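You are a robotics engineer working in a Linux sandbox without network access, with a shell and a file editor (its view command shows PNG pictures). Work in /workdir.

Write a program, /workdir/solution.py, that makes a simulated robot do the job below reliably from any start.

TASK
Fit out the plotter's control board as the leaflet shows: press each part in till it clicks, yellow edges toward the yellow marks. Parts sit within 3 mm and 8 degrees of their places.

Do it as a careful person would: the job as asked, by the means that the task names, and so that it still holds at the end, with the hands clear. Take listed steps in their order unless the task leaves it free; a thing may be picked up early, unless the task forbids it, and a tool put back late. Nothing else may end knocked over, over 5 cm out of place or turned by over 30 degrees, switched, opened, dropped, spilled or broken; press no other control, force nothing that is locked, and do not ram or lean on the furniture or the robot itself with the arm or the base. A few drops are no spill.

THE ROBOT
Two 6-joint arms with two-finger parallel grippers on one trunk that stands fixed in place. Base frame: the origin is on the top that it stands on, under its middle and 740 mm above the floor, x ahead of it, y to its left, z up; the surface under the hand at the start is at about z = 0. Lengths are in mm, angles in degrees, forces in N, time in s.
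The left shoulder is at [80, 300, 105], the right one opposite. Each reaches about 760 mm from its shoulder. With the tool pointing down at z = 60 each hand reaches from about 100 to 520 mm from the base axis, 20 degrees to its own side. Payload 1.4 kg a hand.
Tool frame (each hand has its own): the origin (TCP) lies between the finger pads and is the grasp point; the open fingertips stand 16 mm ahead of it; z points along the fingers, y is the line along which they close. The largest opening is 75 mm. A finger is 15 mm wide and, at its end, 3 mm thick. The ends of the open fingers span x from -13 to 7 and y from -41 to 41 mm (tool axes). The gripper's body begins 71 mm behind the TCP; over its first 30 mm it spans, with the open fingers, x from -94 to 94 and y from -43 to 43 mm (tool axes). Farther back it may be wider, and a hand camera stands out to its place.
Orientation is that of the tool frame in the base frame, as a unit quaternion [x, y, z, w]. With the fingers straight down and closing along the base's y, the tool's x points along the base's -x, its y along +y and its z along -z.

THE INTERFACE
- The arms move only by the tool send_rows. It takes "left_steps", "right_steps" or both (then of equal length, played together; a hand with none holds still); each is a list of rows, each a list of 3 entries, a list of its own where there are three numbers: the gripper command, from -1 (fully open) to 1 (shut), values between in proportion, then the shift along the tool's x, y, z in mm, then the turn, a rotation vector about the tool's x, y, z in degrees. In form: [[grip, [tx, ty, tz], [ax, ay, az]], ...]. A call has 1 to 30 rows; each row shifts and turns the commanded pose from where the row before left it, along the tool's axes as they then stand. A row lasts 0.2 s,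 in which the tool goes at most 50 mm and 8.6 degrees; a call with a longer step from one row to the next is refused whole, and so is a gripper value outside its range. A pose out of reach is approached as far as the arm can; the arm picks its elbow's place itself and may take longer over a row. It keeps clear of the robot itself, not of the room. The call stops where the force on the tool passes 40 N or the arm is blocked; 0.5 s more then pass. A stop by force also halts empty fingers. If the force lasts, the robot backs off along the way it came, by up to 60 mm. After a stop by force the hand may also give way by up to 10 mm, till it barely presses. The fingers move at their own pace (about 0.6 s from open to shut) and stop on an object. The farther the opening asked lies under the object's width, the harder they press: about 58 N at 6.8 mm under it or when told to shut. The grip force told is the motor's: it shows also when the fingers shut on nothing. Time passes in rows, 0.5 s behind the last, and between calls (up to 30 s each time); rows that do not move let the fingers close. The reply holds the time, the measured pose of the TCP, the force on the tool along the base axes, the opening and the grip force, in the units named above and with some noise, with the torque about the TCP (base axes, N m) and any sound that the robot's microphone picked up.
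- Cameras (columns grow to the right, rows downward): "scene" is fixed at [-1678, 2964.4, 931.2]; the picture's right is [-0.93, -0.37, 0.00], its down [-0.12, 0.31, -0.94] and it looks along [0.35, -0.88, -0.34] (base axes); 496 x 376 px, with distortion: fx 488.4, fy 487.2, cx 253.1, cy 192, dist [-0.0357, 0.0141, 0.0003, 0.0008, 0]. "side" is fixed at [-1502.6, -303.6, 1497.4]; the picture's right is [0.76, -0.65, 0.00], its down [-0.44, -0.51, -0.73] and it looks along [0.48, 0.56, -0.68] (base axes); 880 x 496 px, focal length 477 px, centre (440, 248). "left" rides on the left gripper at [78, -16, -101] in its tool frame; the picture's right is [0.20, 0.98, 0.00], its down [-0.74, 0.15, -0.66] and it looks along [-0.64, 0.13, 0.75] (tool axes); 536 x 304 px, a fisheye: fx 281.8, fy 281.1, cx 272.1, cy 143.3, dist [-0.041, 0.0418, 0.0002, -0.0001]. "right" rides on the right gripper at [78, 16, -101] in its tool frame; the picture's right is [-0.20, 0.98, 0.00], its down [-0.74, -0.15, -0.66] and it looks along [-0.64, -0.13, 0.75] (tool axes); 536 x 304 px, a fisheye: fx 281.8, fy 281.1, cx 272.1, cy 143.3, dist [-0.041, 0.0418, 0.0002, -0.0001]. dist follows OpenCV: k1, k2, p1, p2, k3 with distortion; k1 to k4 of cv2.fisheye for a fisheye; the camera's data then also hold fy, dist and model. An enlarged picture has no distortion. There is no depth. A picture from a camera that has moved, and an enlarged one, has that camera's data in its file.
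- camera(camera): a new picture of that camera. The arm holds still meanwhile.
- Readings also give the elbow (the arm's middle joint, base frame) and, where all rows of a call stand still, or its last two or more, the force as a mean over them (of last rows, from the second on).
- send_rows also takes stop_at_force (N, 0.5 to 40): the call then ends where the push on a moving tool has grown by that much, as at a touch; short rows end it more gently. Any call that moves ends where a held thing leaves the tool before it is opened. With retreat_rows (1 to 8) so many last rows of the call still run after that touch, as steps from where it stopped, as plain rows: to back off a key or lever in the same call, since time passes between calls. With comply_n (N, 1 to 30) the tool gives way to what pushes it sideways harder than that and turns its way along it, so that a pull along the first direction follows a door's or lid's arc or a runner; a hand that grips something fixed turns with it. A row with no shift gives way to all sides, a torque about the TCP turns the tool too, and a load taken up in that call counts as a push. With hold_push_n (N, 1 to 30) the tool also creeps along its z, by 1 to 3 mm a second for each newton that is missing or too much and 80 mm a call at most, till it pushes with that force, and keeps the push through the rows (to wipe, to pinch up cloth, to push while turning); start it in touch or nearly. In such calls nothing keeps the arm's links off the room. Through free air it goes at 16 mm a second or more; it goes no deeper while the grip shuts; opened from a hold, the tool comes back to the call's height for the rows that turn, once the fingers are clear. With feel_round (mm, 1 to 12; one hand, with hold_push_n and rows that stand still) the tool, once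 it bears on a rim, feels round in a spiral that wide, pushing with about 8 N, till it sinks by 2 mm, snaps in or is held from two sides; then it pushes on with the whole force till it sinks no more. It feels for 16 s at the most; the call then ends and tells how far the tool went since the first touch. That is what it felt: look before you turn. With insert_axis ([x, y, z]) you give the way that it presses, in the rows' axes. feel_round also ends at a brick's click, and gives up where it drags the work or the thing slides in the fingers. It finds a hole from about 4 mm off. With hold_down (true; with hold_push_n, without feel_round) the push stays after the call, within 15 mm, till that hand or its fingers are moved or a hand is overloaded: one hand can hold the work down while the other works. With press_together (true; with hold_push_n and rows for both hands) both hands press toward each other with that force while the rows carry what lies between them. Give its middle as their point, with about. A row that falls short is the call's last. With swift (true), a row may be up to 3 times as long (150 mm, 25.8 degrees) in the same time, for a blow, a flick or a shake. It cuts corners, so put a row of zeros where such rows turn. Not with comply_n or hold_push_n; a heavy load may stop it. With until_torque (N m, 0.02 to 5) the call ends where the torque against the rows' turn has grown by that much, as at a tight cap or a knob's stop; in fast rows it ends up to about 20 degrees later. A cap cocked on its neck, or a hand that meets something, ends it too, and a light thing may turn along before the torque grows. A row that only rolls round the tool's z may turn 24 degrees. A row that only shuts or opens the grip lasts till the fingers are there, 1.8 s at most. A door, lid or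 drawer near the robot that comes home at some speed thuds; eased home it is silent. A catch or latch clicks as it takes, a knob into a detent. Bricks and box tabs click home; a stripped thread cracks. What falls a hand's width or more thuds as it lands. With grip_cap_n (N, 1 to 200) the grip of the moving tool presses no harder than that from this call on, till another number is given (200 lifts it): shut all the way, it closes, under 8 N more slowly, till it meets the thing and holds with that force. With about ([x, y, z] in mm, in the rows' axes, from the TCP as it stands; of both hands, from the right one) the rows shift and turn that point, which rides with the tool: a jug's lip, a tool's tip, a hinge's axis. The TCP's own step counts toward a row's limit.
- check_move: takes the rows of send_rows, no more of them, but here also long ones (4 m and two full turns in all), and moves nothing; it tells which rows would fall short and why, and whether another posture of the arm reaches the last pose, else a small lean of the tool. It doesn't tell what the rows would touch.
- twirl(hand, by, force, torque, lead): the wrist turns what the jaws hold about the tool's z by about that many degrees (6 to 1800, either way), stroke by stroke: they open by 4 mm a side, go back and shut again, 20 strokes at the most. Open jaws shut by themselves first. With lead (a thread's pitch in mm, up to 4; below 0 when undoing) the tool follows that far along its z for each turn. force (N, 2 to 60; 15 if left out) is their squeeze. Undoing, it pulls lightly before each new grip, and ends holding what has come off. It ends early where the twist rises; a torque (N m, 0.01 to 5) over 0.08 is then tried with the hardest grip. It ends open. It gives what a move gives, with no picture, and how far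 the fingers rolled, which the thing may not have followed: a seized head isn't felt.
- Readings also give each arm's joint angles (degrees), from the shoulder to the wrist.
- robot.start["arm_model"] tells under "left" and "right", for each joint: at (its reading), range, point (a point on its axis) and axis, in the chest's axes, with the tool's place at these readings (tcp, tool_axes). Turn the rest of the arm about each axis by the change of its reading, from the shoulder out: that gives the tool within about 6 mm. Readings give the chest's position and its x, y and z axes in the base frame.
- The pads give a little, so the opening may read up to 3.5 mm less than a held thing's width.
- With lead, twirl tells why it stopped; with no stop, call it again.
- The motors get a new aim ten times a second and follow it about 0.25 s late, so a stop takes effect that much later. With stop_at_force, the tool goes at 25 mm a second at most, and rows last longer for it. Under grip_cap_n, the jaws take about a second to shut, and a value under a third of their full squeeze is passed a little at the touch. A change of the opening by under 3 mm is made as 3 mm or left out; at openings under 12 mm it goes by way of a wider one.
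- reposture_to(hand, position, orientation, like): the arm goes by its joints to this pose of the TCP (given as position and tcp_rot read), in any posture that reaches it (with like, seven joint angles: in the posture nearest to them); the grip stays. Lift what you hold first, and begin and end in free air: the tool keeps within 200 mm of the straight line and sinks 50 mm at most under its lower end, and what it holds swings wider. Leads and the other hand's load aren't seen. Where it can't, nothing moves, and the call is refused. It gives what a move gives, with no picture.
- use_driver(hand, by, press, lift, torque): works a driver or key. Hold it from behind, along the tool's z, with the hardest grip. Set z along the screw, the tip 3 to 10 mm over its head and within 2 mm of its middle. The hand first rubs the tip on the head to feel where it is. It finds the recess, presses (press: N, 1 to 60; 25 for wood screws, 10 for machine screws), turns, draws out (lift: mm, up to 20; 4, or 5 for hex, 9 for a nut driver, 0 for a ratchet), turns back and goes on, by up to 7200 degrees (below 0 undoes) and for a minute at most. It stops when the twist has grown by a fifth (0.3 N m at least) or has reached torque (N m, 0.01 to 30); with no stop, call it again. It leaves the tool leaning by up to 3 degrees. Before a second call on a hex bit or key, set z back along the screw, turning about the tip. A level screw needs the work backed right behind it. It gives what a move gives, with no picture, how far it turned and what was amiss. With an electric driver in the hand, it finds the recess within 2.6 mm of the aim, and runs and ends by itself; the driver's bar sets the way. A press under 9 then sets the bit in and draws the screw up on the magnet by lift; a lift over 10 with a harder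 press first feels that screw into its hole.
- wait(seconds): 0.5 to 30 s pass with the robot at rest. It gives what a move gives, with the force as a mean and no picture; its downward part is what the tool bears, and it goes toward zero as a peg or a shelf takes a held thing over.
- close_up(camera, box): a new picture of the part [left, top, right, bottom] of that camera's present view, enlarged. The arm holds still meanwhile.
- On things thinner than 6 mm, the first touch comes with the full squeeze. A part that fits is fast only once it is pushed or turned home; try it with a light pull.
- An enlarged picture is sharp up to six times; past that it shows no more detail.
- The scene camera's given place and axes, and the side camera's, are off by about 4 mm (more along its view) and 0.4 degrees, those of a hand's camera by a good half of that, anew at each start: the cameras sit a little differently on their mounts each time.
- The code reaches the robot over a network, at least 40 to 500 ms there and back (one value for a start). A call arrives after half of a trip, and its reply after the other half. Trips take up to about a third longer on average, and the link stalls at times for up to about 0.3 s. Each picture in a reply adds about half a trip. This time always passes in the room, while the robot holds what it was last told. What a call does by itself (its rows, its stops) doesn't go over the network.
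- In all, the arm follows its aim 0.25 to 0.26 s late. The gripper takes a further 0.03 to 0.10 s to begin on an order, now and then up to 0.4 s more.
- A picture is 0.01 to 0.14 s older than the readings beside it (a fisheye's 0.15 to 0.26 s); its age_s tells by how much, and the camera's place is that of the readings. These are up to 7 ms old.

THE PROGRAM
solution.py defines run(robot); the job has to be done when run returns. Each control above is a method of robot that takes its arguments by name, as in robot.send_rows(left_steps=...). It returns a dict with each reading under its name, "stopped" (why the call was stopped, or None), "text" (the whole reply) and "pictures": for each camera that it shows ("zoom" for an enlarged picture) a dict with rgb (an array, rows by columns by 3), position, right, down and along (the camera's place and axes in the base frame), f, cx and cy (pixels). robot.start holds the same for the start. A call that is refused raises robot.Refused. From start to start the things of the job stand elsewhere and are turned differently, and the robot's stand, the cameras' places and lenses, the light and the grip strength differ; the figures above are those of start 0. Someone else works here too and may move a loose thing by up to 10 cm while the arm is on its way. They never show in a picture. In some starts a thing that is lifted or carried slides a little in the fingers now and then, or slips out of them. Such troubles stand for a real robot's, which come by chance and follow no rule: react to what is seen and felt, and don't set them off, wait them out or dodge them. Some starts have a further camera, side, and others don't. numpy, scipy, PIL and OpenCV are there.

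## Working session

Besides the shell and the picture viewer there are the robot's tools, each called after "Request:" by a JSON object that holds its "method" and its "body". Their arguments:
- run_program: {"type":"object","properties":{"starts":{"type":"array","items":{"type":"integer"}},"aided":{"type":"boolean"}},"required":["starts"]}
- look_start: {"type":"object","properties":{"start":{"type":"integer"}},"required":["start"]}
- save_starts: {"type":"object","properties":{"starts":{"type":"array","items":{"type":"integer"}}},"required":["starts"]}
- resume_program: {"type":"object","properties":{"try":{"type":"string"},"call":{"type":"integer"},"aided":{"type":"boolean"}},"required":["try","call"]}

Start 0 reads:
time: 0.0
left_position: [396.3, 295.9, 114.8]
left_tcp_rot: [0.0, 1.0, -0.002, -0.01]
left_force: [-0.1, -0.5, 0.0]
left_ft_torque: [0.01, 0.03, 0.04]
left_width: 75.2
left_gripper_force: 0.1
left_joint angles: [0.5, 25.3, 0.0, 76.1, 79.7, 89.7, 0.5]
left_elbow: [193.0, 299.2, 344.1]
right_position: [397.5, -296.3, 120.7]
right_tcp_rot: [-0.007, 1.0, 0.004, -0.014]
right_force: [-0.5, 0.4, 0.1]
right_ft_torque: [-0.01, -0.02, 0.05]
right_width: 75.2
right_gripper_force: 0.1
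right_joint angles: [0.4, 26.2, 0.0, 73.5, 81.9, 89.5, -0.3]
right_elbow: [197.0, -299.1, 342.0]
chest position: [-0.0, 0.2, 105.2]
chest axes: [[1.0, 0.0, 0.0], [0.0, 1.0, 0.0], [0.0, 0.0, 1.0]]
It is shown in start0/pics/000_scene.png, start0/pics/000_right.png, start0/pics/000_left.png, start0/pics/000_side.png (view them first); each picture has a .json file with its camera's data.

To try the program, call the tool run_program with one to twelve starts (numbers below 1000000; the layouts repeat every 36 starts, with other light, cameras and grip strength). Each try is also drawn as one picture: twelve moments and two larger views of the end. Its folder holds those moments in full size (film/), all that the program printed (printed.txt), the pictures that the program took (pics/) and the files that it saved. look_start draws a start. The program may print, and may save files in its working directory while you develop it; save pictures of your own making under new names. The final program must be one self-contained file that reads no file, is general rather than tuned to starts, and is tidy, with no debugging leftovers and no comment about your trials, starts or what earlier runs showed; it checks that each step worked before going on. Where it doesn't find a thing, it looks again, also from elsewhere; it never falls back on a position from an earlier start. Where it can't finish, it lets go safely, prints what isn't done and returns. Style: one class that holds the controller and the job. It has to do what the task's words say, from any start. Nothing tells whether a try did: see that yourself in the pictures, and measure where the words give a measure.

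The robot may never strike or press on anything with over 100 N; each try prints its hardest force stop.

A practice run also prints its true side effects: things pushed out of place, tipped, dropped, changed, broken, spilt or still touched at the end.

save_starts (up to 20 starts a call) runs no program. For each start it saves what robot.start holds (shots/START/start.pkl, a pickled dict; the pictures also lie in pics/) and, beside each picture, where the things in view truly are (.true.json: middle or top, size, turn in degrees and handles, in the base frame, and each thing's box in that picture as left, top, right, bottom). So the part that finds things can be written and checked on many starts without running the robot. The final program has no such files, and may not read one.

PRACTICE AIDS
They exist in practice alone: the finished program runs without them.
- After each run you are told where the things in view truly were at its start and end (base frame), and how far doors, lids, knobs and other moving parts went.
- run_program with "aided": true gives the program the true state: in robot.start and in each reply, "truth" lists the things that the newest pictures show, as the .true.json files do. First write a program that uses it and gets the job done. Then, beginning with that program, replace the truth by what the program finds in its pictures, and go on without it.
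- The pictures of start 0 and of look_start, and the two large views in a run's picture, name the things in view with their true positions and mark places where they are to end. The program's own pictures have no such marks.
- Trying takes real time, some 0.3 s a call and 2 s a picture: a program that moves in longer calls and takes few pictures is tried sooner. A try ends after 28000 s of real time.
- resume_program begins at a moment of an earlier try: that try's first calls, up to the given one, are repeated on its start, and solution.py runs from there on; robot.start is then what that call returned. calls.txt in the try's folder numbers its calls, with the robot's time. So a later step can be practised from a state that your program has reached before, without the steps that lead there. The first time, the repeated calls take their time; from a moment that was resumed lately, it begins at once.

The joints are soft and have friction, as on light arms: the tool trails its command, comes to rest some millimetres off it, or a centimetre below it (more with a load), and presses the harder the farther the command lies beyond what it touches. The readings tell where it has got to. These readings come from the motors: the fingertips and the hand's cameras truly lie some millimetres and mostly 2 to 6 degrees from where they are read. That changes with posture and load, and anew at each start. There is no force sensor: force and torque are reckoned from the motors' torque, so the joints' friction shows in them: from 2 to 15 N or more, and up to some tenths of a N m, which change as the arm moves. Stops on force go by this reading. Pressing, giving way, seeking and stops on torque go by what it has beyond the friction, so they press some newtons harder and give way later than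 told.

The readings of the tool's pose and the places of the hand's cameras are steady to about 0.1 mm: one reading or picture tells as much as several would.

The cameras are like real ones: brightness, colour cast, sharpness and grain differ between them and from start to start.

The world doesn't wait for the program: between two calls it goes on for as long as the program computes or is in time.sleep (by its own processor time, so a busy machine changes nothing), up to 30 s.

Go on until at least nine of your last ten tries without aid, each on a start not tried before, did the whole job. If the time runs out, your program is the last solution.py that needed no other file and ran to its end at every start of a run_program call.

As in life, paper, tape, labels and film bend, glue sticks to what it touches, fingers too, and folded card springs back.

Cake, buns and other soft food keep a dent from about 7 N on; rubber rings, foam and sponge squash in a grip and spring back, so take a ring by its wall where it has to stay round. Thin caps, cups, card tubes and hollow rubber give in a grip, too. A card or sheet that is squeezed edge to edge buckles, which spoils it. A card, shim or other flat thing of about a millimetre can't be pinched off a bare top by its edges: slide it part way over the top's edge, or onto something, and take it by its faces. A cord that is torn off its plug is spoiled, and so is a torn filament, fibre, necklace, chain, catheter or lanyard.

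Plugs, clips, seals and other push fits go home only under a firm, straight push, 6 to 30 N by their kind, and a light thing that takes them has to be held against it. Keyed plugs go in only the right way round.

```bash
cd /workdir; ls -laR . | head -60; for f in start0/pics/*.json; do echo $f; cat $f; echo; done; nproc; free -g
```

```text
.:
total 16
drwxr-xr-x  4 agent agent 4096 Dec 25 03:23 .
drwxr-xr-x 22 root  root  4096 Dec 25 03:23 ..
drwxr-xr-x  2 agent agent 4096 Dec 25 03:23 pics
drwxr-xr-x  3 agent agent 4096 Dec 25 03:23 start0

./pics:
total 8
drwxr-xr-x 2 agent agent 4096 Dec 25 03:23 .
drwxr-xr-x 4 agent agent 4096 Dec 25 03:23 ..

./start0:
total 12
drwxr-xr-x 3 agent agent 4096 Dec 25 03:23 .
drwxr-xr-x 4 agent agent 4096 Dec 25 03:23 ..
drwxr-xr-x 2 agent agent 4096 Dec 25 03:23 pics

./start0/pics:
total 1452
drwxr-xr-x 2 agent agent   4096 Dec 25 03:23 .
drwxr-xr-x 3 agent agent   4096 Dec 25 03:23 ..
-rw-r--r-- 1 agent agent    269 Jan  1  1970 000_left.json
-rw-r--r-- 1 agent agent 257106 Jan  1  1970 000_left.png
-rw-r--r-- 1 agent agent    271 Jan  1  1970 000_right.json
-rw-r--r-- 1 agent agent 177149 Jan  1  1970 000_right.png
-rw-r--r-- 1 agent agent    276 Jan  1  1970 000_scene.json
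-rw-r--r-- 1 agent agent 298444 Jan  1  1970 000_scene.png
-rw-r--r-- 1 agent agent    198 Jan  1  1970 000_side.json
-rw-r--r-- 1 agent agent 724867 Jan  1  1970 000_side.png
start0/pics/000_left.json
{"position": [320.4, 278.9, 216.5], "right": [-0.2023, 0.9793, -0.001], "down": [0.7508, 0.1557, 0.642], "along": [0.6288, 0.1291, -0.7668], "f": 281.8, "cx": 272.1, "cy": 143.3, "fy": 281.1, "dist": [-0.041, 0.0418, 0.0002, -0.0001], "model": "fisheye", "age_s": 0.24}
start0/pics/000_right.json
{"position": [322.3, -282.2, 223.9], "right": [0.19, 0.9818, 0.0029], "down": [0.7593, -0.1488, 0.6335], "along": [0.6224, -0.1183, -0.7738], "f": 281.8, "cx": 272.1, "cy": 143.3, "fy": 281.1, "dist": [-0.041, 0.0418, 0.0002, -0.0001], "model": "fisheye", "age_s": 0.228}
start0/pics/000_scene.json
{"position": [-1678.0, 2964.4, 931.2], "right": [-0.9302, -0.3672, 0.0], "down": [-0.1232, 0.3121, -0.942], "along": [0.3459, -0.8762, -0.3355], "f": 488.4, "cx": 253.1, "cy": 192.0, "fy": 487.2, "dist": [-0.0357, 0.0141, 0.0003, 0.0008, 0], "model": "radial", "age_s": 0.029}
start0/pics/000_side.json
{"position": [-1502.6, -303.6, 1497.4], "right": [0.7562, -0.6543, 0.0], "down": [-0.444, -0.5132, -0.7345], "along": [0.4806, 0.5555, -0.6786], "f": 476.9, "cx": 440.0, "cy": 248.0, "age_s": 0.031}
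2
               total        used        free      shared  buff/cache   available
Mem:               3           0           3           0           0           3
Swap:              0           0           0
```

View /workdir/start0/pics/000_scene.png

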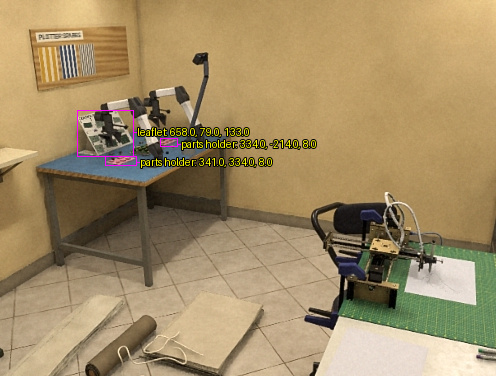

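View /workdir/start0/pics/000_right.png

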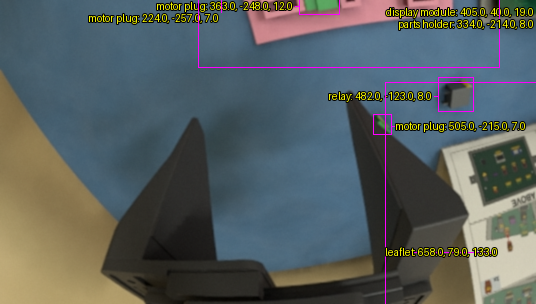

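View /workdir/start0/pics/000_left.png

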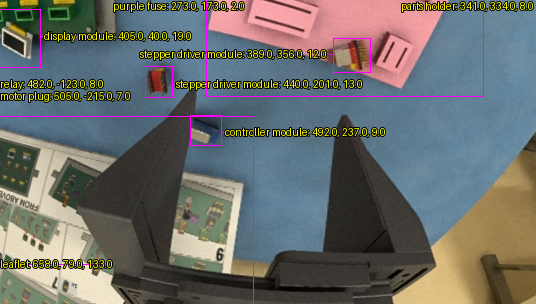

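View /workdir/start0/pics/000_side.png

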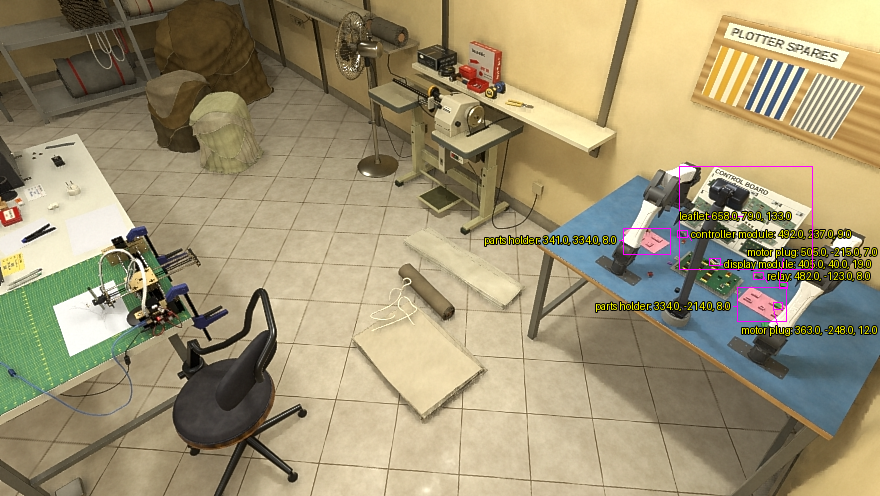

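Request:
{"method": "save_starts", "body": {"starts": [0,1,2,3,4,5,6,7,8,9,10,11,12,13,14,15,16,17,18,19]}}

```text
shots/0: start.pkl, pics/000_scene.true.json, pics/000_right.true.json, pics/000_left.true.json, pics/000_side.true.json
shots/1: start.pkl, pics/000_scene.true.json, pics/000_right.true.json, pics/000_left.true.json, pics/000_side.true.json
shots/2: start.pkl, pics/000_scene.true.json, pics/000_right.true.json, pics/000_left.true.json, pics/000_side.true.json
shots/3: start.pkl, pics/000_scene.true.json, pics/000_right.true.json, pics/000_left.true.json, pics/000_side.true.json
shots/4: start.pkl, pics/000_scene.true.json, pics/000_right.true.json, pics/000_left.true.json, pics/000_side.true.json
shots/5: start.pkl, pics/000_scene.true.json, pics/000_right.true.json, pics/000_left.true.json, pics/000_side.true.json
shots/6: start.pkl, pics/000_scene.true.json, pics/000_right.true.json, pics/000_left.true.json, pics/000_side.true.json
shots/7: start.pkl, pics/000_scene.true.json, pics/000_right.true.json, pics/000_left.true.json, pics/000_side.true.json
shots/8: start.pkl, pics/000_scene.true.json, pics/000_right.true.json, pics/000_left.true.json, pics/000_side.true.json
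shots/9: start.pkl, pics/000_scene.true.json, pics/000_right.true.json, pics/000_left.true.json, pics/000_side.true.json
shots/10: start.pkl, pics/000_scene.true.json, pics/000_right.true.json, pics/000_left.true.json, pics/000_side.true.json
shots/11: start.pkl, pics/000_scene.true.json, pics/000_right.true.json, pics/000_left.true.json, pics/000_side.true.json
shots/12: start.pkl, pics/000_scene.true.json, pics/000_right.true.json, pics/000_left.true.json, pics/000_side.true.json
shots/13: start.pkl, pics/000_scene.true.json, pics/000_right.true.json, pics/000_left.true.json, pics/000_side.true.json
shots/14: start.pkl, pics/000_scene.true.json, pics/000_right.true.json, pics/000_left.true.json, pics/000_side.true.json
shots/15: start.pkl, pics/000_scene.true.json, pics/000_right.true.json, pics/000_left.true.json, pics/000_side.true.json
shots/16: start.pkl, pics/000_scene.true.json, pics/000_right.true.json, pics/000_left.true.json, pics/000_side.true.json
shots/17: start.pkl, pics/000_scene.true.json, pics/000_right.true.json, pics/000_left.true.json, pics/000_side.true.json
shots/18: start.pkl, pics/000_scene.true.json, pics/000_right.true.json, pics/000_left.true.json, pics/000_side.true.json
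shots/19: start.pkl, pics/000_scene.true.json, pics/000_right.true.json, pics/000_left.true.json, pics/000_side.true.json
```

Request:
{"method": "look_start", "body": {"start": 1}}

```text
time: 0.0
left_position: [396.5, 296.4, 118.8]
left_tcp_rot: [-0.001, 1.0, -0.002, -0.009]
left_force: [-0.1, -0.4, 0.2]
left_ft_torque: [-0.02, 0.0, -0.03]
left_width: 75.0
left_gripper_force: 0.1
left_joint angles: [0.4, 25.3, 0.0, 75.1, 80.6, 89.8, 0.6]
left_elbow: [193.0, 299.0, 344.0]
right_position: [397.0, -296.4, 121.6]
right_tcp_rot: [0.003, 1.0, 0.002, -0.015]
right_force: [-0.5, -0.4, 0.3]
right_ft_torque: [0.01, 0.0, -0.05]
right_width: 75.0
right_gripper_force: 0.0
right_joint angles: [0.4, 26.2, 0.0, 73.3, 82.1, 89.8, 0.7]
right_elbow: [197.0, -299.0, 342.0]
chest position: [0.0, -0.1, 105.1]
chest axes: [[1.0, 0.0, 0.0], [0.0, 1.0, 0.0], [0.0, 0.0, 1.0]]
pictures: runs/002_start1/pics/000_scene.png, runs/002_start1/pics/000_right.png, runs/002_start1/pics/000_left.png, runs/002_start1/pics/000_side.png
```

```bash
cd /workdir; ls shots/0/pics; cat shots/0/pics/000_side.true.json; echo; cat shots/0/pics/000_left.true.json; echo; python3 -c "
import pickle
d=pickle.load(open('shots/0/start.pkl','rb'))
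for k,v in d.items():
    if k!='pictures': print(k,v)
for k,v in d['pictures'].items(): print(k,{a:(b if a!='rgb' else b.shape) for a,b in v.items()})
"; python3 -V; python3 -c "import cv2,scipy,numpy;print(cv2.__version__,scipy.__version__,numpy.__version__)"; pip list 2>/dev/null; which gcc g++ cc
```

```text
000_left.json
000_left.png
000_left.true.json
000_right.json
000_right.png
000_right.true.json
000_scene.json
000_scene.png
000_scene.true.json
000_side.json
000_side.png
000_side.true.json
{"time_s": 0.0, "things": [{"name": "controller module", "centre": [492.0, 237.0, 9.0], "size": [44.0, 18.0, 18.0], "yaw": 74.0, "tilt": 0, "foot_top_z": [0.0, 18.0], "box": [677, 230, 687, 237]}, {"name": "display module", "centre": [405.0, 40.0, 19.0], "size": [38.0, 29.0, 16.0], "yaw": -113.0, "tilt": 0, "foot_top_z": [11.0, 27.0], "box": [709, 258, 720, 265]}, {"name": "stepper driver module", "centre": [389.0, 356.0, 12.0], "size": [15.0, 21.0, 25.0], "yaw": -61.0, "tilt": 96, "foot_top_z": [3.0, 21.0]}, {"name": "stepper driver module", "centre": [440.0, 201.0, 13.0], "size": [15.0, 21.0, 25.0], "yaw": 96.0, "tilt": 180, "foot_top_z": [0.0, 25.0]}, {"name": "purple fuse", "centre": [273.0, 173.0, 2.0], "size": [19.0, 5.0, 20.0], "yaw": -68.0, "tilt": 87, "foot_top_z": [-1.0, 6.0]}, {"name": "relay", "centre": [482.0, -123.0, 8.0], "size": [16.0, 22.0, 32.0], "yaw": 90.0, "tilt": 90, "foot_top_z": [0.0, 16.0], "box": [753, 272, 763, 279]}, {"name": "motor plug", "centre": [363.0, -248.0, 12.0], "size": [22.0, 13.0, 24.0], "yaw": 179.0, "tilt": 90, "foot_top_z": [5.0, 18.0], "box": [773, 302, 782, 309]}, {"name": "motor plug", "centre": [505.0, -215.0, 7.0], "size": [22.0, 13.0, 24.0], "yaw": -147.0, "tilt": 90, "foot_top_z": [0.0, 13.0], "box": [779, 282, 787, 288]}, {"name":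 "motor plug", "centre": [224.0, -257.0, 7.0], "size": [22.0, 13.0, 24.0], "yaw": 29.0, "tilt": 90, "foot_top_z": [0.0, 13.0]}, {"name": "parts holder", "centre": [341.0, 334.0, 8.0], "size": [176.0, 120.0, 15.0], "yaw": -96.0, "tilt": 0, "foot_top_z": [0.0, 15.0], "box": [623, 228, 670, 254]}, {"name": "parts holder", "centre": [334.0, -214.0, 8.0], "size": [176.0, 120.0, 15.0], "yaw": -92.0, "tilt": 0, "foot_top_z": [0.0, 15.0], "box": [737, 287, 786, 321]}, {"name": "leaflet", "centre": [658.0, 79.0, 133.0], "size": [420.0, 193.0, 265.0], "yaw": -91.0, "tilt": 0, "foot_top_z": [0.0, 265.0], "box": [679, 166, 812, 269]}]}
{"time_s": 0.0, "things": [{"name": "controller module", "centre": [492.0, 237.0, 9.0], "size": [44.0, 18.0, 18.0], "yaw": 74.0, "tilt": 0, "foot_top_z": [0.0, 18.0], "box": [190, 115, 221, 145]}, {"name": "display module", "centre": [405.0, 40.0, 19.0], "size": [38.0, 29.0, 16.0], "yaw": -113.0, "tilt": 0, "foot_top_z": [11.0, 27.0], "box": [-5, 9, 40, 67]}, {"name": "stepper driver module", "centre": [389.0, 356.0, 12.0], "size": [15.0, 21.0, 25.0], "yaw": -61.0, "tilt": 96, "foot_top_z": [3.0, 21.0], "box": [333, 38, 370, 72]}, {"name": "stepper driver module", "centre": [440.0, 201.0, 13.0], "size": [15.0, 21.0, 25.0], "yaw": 96.0, "tilt": 180, "foot_top_z": [0.0, 25.0], "box": [145, 66, 172, 97]}, {"name": "purple fuse", "centre": [273.0, 173.0, 2.0], "size": [19.0, 5.0, 20.0], "yaw": -68.0, "tilt": 87, "foot_top_z": [-1.0, 6.0], "box": [113, -141, 161, -99]}, {"name": "relay", "centre": [482.0, -123.0, 8.0], "size": [16.0, 22.0, 32.0], "yaw": 90.0, "tilt": 90, "foot_top_z": [0.0, 16.0], "box": [-44, 72, -18, 100]}, {"name": "motor plug", "centre": [363.0, -248.0, 12.0], "size": [22.0, 13.0, 24.0], "yaw": 179.0, "tilt": 90, "foot_top_z": [5.0, 18.0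]}, {"name": "motor plug", "centre": [505.0, -215.0, 7.0], "size": [22.0, 13.0, 24.0], "yaw": -147.0, "tilt": 90, "foot_top_z": [0.0, 13.0], "box": [-51, 89, -46, 100]}, {"name": "motor plug", "centre": [224.0, -257.0, 7.0], "size": [22.0, 13.0, 24.0], "yaw": 29.0, "tilt": 90, "foot_top_z": [0.0, 13.0]}, {"name": "parts holder", "centre": [341.0, 334.0, 8.0], "size": [176.0, 120.0, 15.0], "yaw": -96.0, "tilt": 0, "foot_top_z": [0.0, 15.0], "box": [206, -117, 483, 96]}, {"name": "parts holder", "centre": [334.0, -214.0, 8.0], "size": [176.0, 120.0, 15.0], "yaw": -92.0, "tilt": 0, "foot_top_z": [0.0, 15.0]}, {"name": "leaflet", "centre": [658.0, 79.0, 133.0], "size": [420.0, 193.0, 265.0], "yaw": -91.0, "tilt": 0, "foot_top_z": [0.0, 265.0], "box": [-53, 116, 253, 416]}]}
stopped None
text time: 0.0
left_position: [396.3, 295.9, 114.8]
left_tcp_rot: [0.0, 1.0, -0.002, -0.01]
left_force: [-0.1, -0.5, 0.0]
left_ft_torque: [0.01, 0.03, 0.04]
left_width: 75.2
left_gripper_force: 0.1
left_joint angles: [0.5, 25.3, 0.0, 76.1, 79.7, 89.7, 0.5]
left_elbow: [193.0, 299.2, 344.1]
right_position: [397.5, -296.3, 120.7]
right_tcp_rot: [-0.007, 1.0, 0.004, -0.014]
right_force: [-0.5, 0.4, 0.1]
right_ft_torque: [-0.01, -0.02, 0.05]
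right_width: 75.2
right_gripper_force: 0.1
right_joint angles: [0.4, 26.2, 0.0, 73.5, 81.9, 89.5, -0.3]
right_elbow: [197.0, -299.1, 342.0]
chest position: [-0.0, 0.2, 105.2]
chest axes: [[1.0, 0.0, 0.0], [0.0, 1.0, 0.0], [0.0, 0.0, 1.0]]
time 0.0
left_position [396.3, 295.9, 114.8]
left_tcp_rot [0.0, 1.0, -0.002, -0.01]
left_force [-0.1, -0.5, 0.0]
left_ft_torque [0.01, 0.03, 0.04]
left_width 75.2
left_gripper_force 0.1
left_joint angles [0.5, 25.3, 0.0, 76.1, 79.7, 89.7, 0.5]
left_elbow [193.0, 299.2, 344.1]
right_position [397.5, -296.3, 120.7]
right_tcp_rot [-0.007, 1.0, 0.004, -0.014]
right_force [-0.5, 0.4, 0.1]
right_ft_torque [-0.01, -0.02, 0.05]
right_width 75.2
right_gripper_force 0.1
right_joint angles [0.4, 26.2, 0.0, 73.5, 81.9, 89.5, -0.3]
right_elbow [197.0, -299.1, 342.0]
chest position [-0.0, 0.2, 105.2]
chest axes [[1.0, 0.0, 0.0], [0.0, 1.0, 0.0], [0.0, 0.0, 1.0]]
arm_model {'left': {'at': [0.49, 25.27, 0.0, 76.11, 79.68, 89.7, 0.48], 'range': [[-148.0, 173.0], [-88.0, 118.0], [0.0, 0.0], [2.0, 175.0], [-88.0, 88.0], [2.0, 178.0], [-118.0, 118.0]], 'point': [[60.0, 300.0, -40.9], [80.0, 299.8, 0.0], [80.0, 299.8, 0.0], [192.7, 298.8, 238.8], [444.7, 296.7, 249.2], [482.8, 296.4, 174.5], [442.7, 296.5, 140.0]], 'axis': [[0.0, 0.0, -1.0], [0.0086, 1.0, 0.0], [0.0, 0.0, 0.0], [0.0086, 1.0, 0.0], [0.0086, 1.0, 0.0], [0.9998, -0.0086, -0.0185], [0.0185, 0.005, 0.9998]], 'slides': [False, False, False, False, False, False, False], 'tcp': [396.3, 295.9, 9.8], 'tool_axes': [[-0.9998, 0.0002, 0.0185], [0.0001, 1.0, -0.005], [-0.0185, -0.005, -0.9998]]}, 'right': {'at': [0.43, 26.23, 0.0, 73.53, 81.88, 89.52, -0.34], 'range': [[-148.0, 173.0], [-88.0, 118.0], [0.0, 0.0], [2.0, 175.0], [-88.0, 88.0], [2.0, 178.0], [-118.0, 118.0]], 'point': [[60.0, -300.0, -40.9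], [80.0, -299.8, 0.0], [80.0, -299.8, 0.0], [196.7, -298.9, 236.8], [448.3, -297.0, 254.4], [485.7, -296.8, 179.3], [445.2, -296.8, 145.2]], 'axis': [[0.0, 0.0, 1.0], [-0.0075, 1.0, 0.0], [0.0, 0.0, 0.0], [-0.0075, 1.0, 0.0], [-0.0075, 1.0, 0.0], [-0.9996, -0.0075, 0.0288], [-0.0288, 0.0082, -0.9996]], 'slides': [False, False, False, False, False, False, False], 'tcp': [397.4, -296.3, 15.5], 'tool_axes': [[-0.9995, -0.0135, 0.0287], [-0.0132, 0.9999, 0.0086], [-0.0288, 0.0082, -0.9996]]}}
scene {'position': array([-1678. ,  2964.4,   931.2]), 'right': array([-0.9302, -0.3672,  0.    ]), 'down': array([-0.1232,  0.3121, -0.942 ]), 'along': array([ 0.3459, -0.8762, -0.3355]), 'f': 488.4, 'cx': 253.1, 'cy': 192.0, 'fy': 487.2, 'dist': array([-0.0357,  0.0141,  0.0003,  0.0008,  0.    ]), 'model': 'radial', 'age_s': 0.029, 'rgb': (376, 496, 3)}
right {'position': array([ 322.3, -282.2,  223.9]), 'right': array([0.19  , 0.9818, 0.0029]), 'down': array([ 0.7593, -0.1488,  0.6335]), 'along': array([ 0.6224, -0.1183, -0.7738]), 'f': 281.8, 'cx': 272.1, 'cy': 143.3, 'fy': 281.1, 'dist': array([-0.041 ,  0.0418,  0.0002, -0.0001]), 'model': 'fisheye', 'age_s': 0.228, 'rgb': (304, 536, 3)}
left {'position': array([320.4, 278.9, 216.5]), 'right': array([-0.2023,  0.9793, -0.001 ]), 'down': array([0.7508, 0.1557, 0.642 ]), 'along': array([ 0.6288,  0.1291, -0.7668]), 'f': 281.8, 'cx': 272.1, 'cy': 143.3, 'fy': 281.1, 'dist': array([-0.041 ,  0.0418,  0.0002, -0.0001]), 'model': 'fisheye', 'age_s': 0.24, 'rgb': (304, 536, 3)}
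side {'position': array([-1502.6,  -303.6,  1497.4]), 'right': array([ 0.7562, -0.6543,  0.    ]), 'down': array([-0.444 , -0.5132, -0.7345]), 'along': array([ 0.4806,  0.5555, -0.6786]), 'f': 476.9, 'cx': 440.0, 'cy': 248.0, 'age_s': 0.031, 'rgb': (496, 880, 3)}
Python 3.13.15
4.12.0 1.16.1 2.3.5which: no gcc in (/usr/local/sbin:/usr/local/bin:/usr/sbin:/usr/bin:/sbin:/bin)
which: no g++ in (/usr/local/sbin:/usr/local/bin:/usr/sbin:/usr/bin:/sbin:/bin)
which: no cc in (/usr/local/sbin:/usr/local/bin:/usr/sbin:/usr/bin:/sbin:/bin)
```

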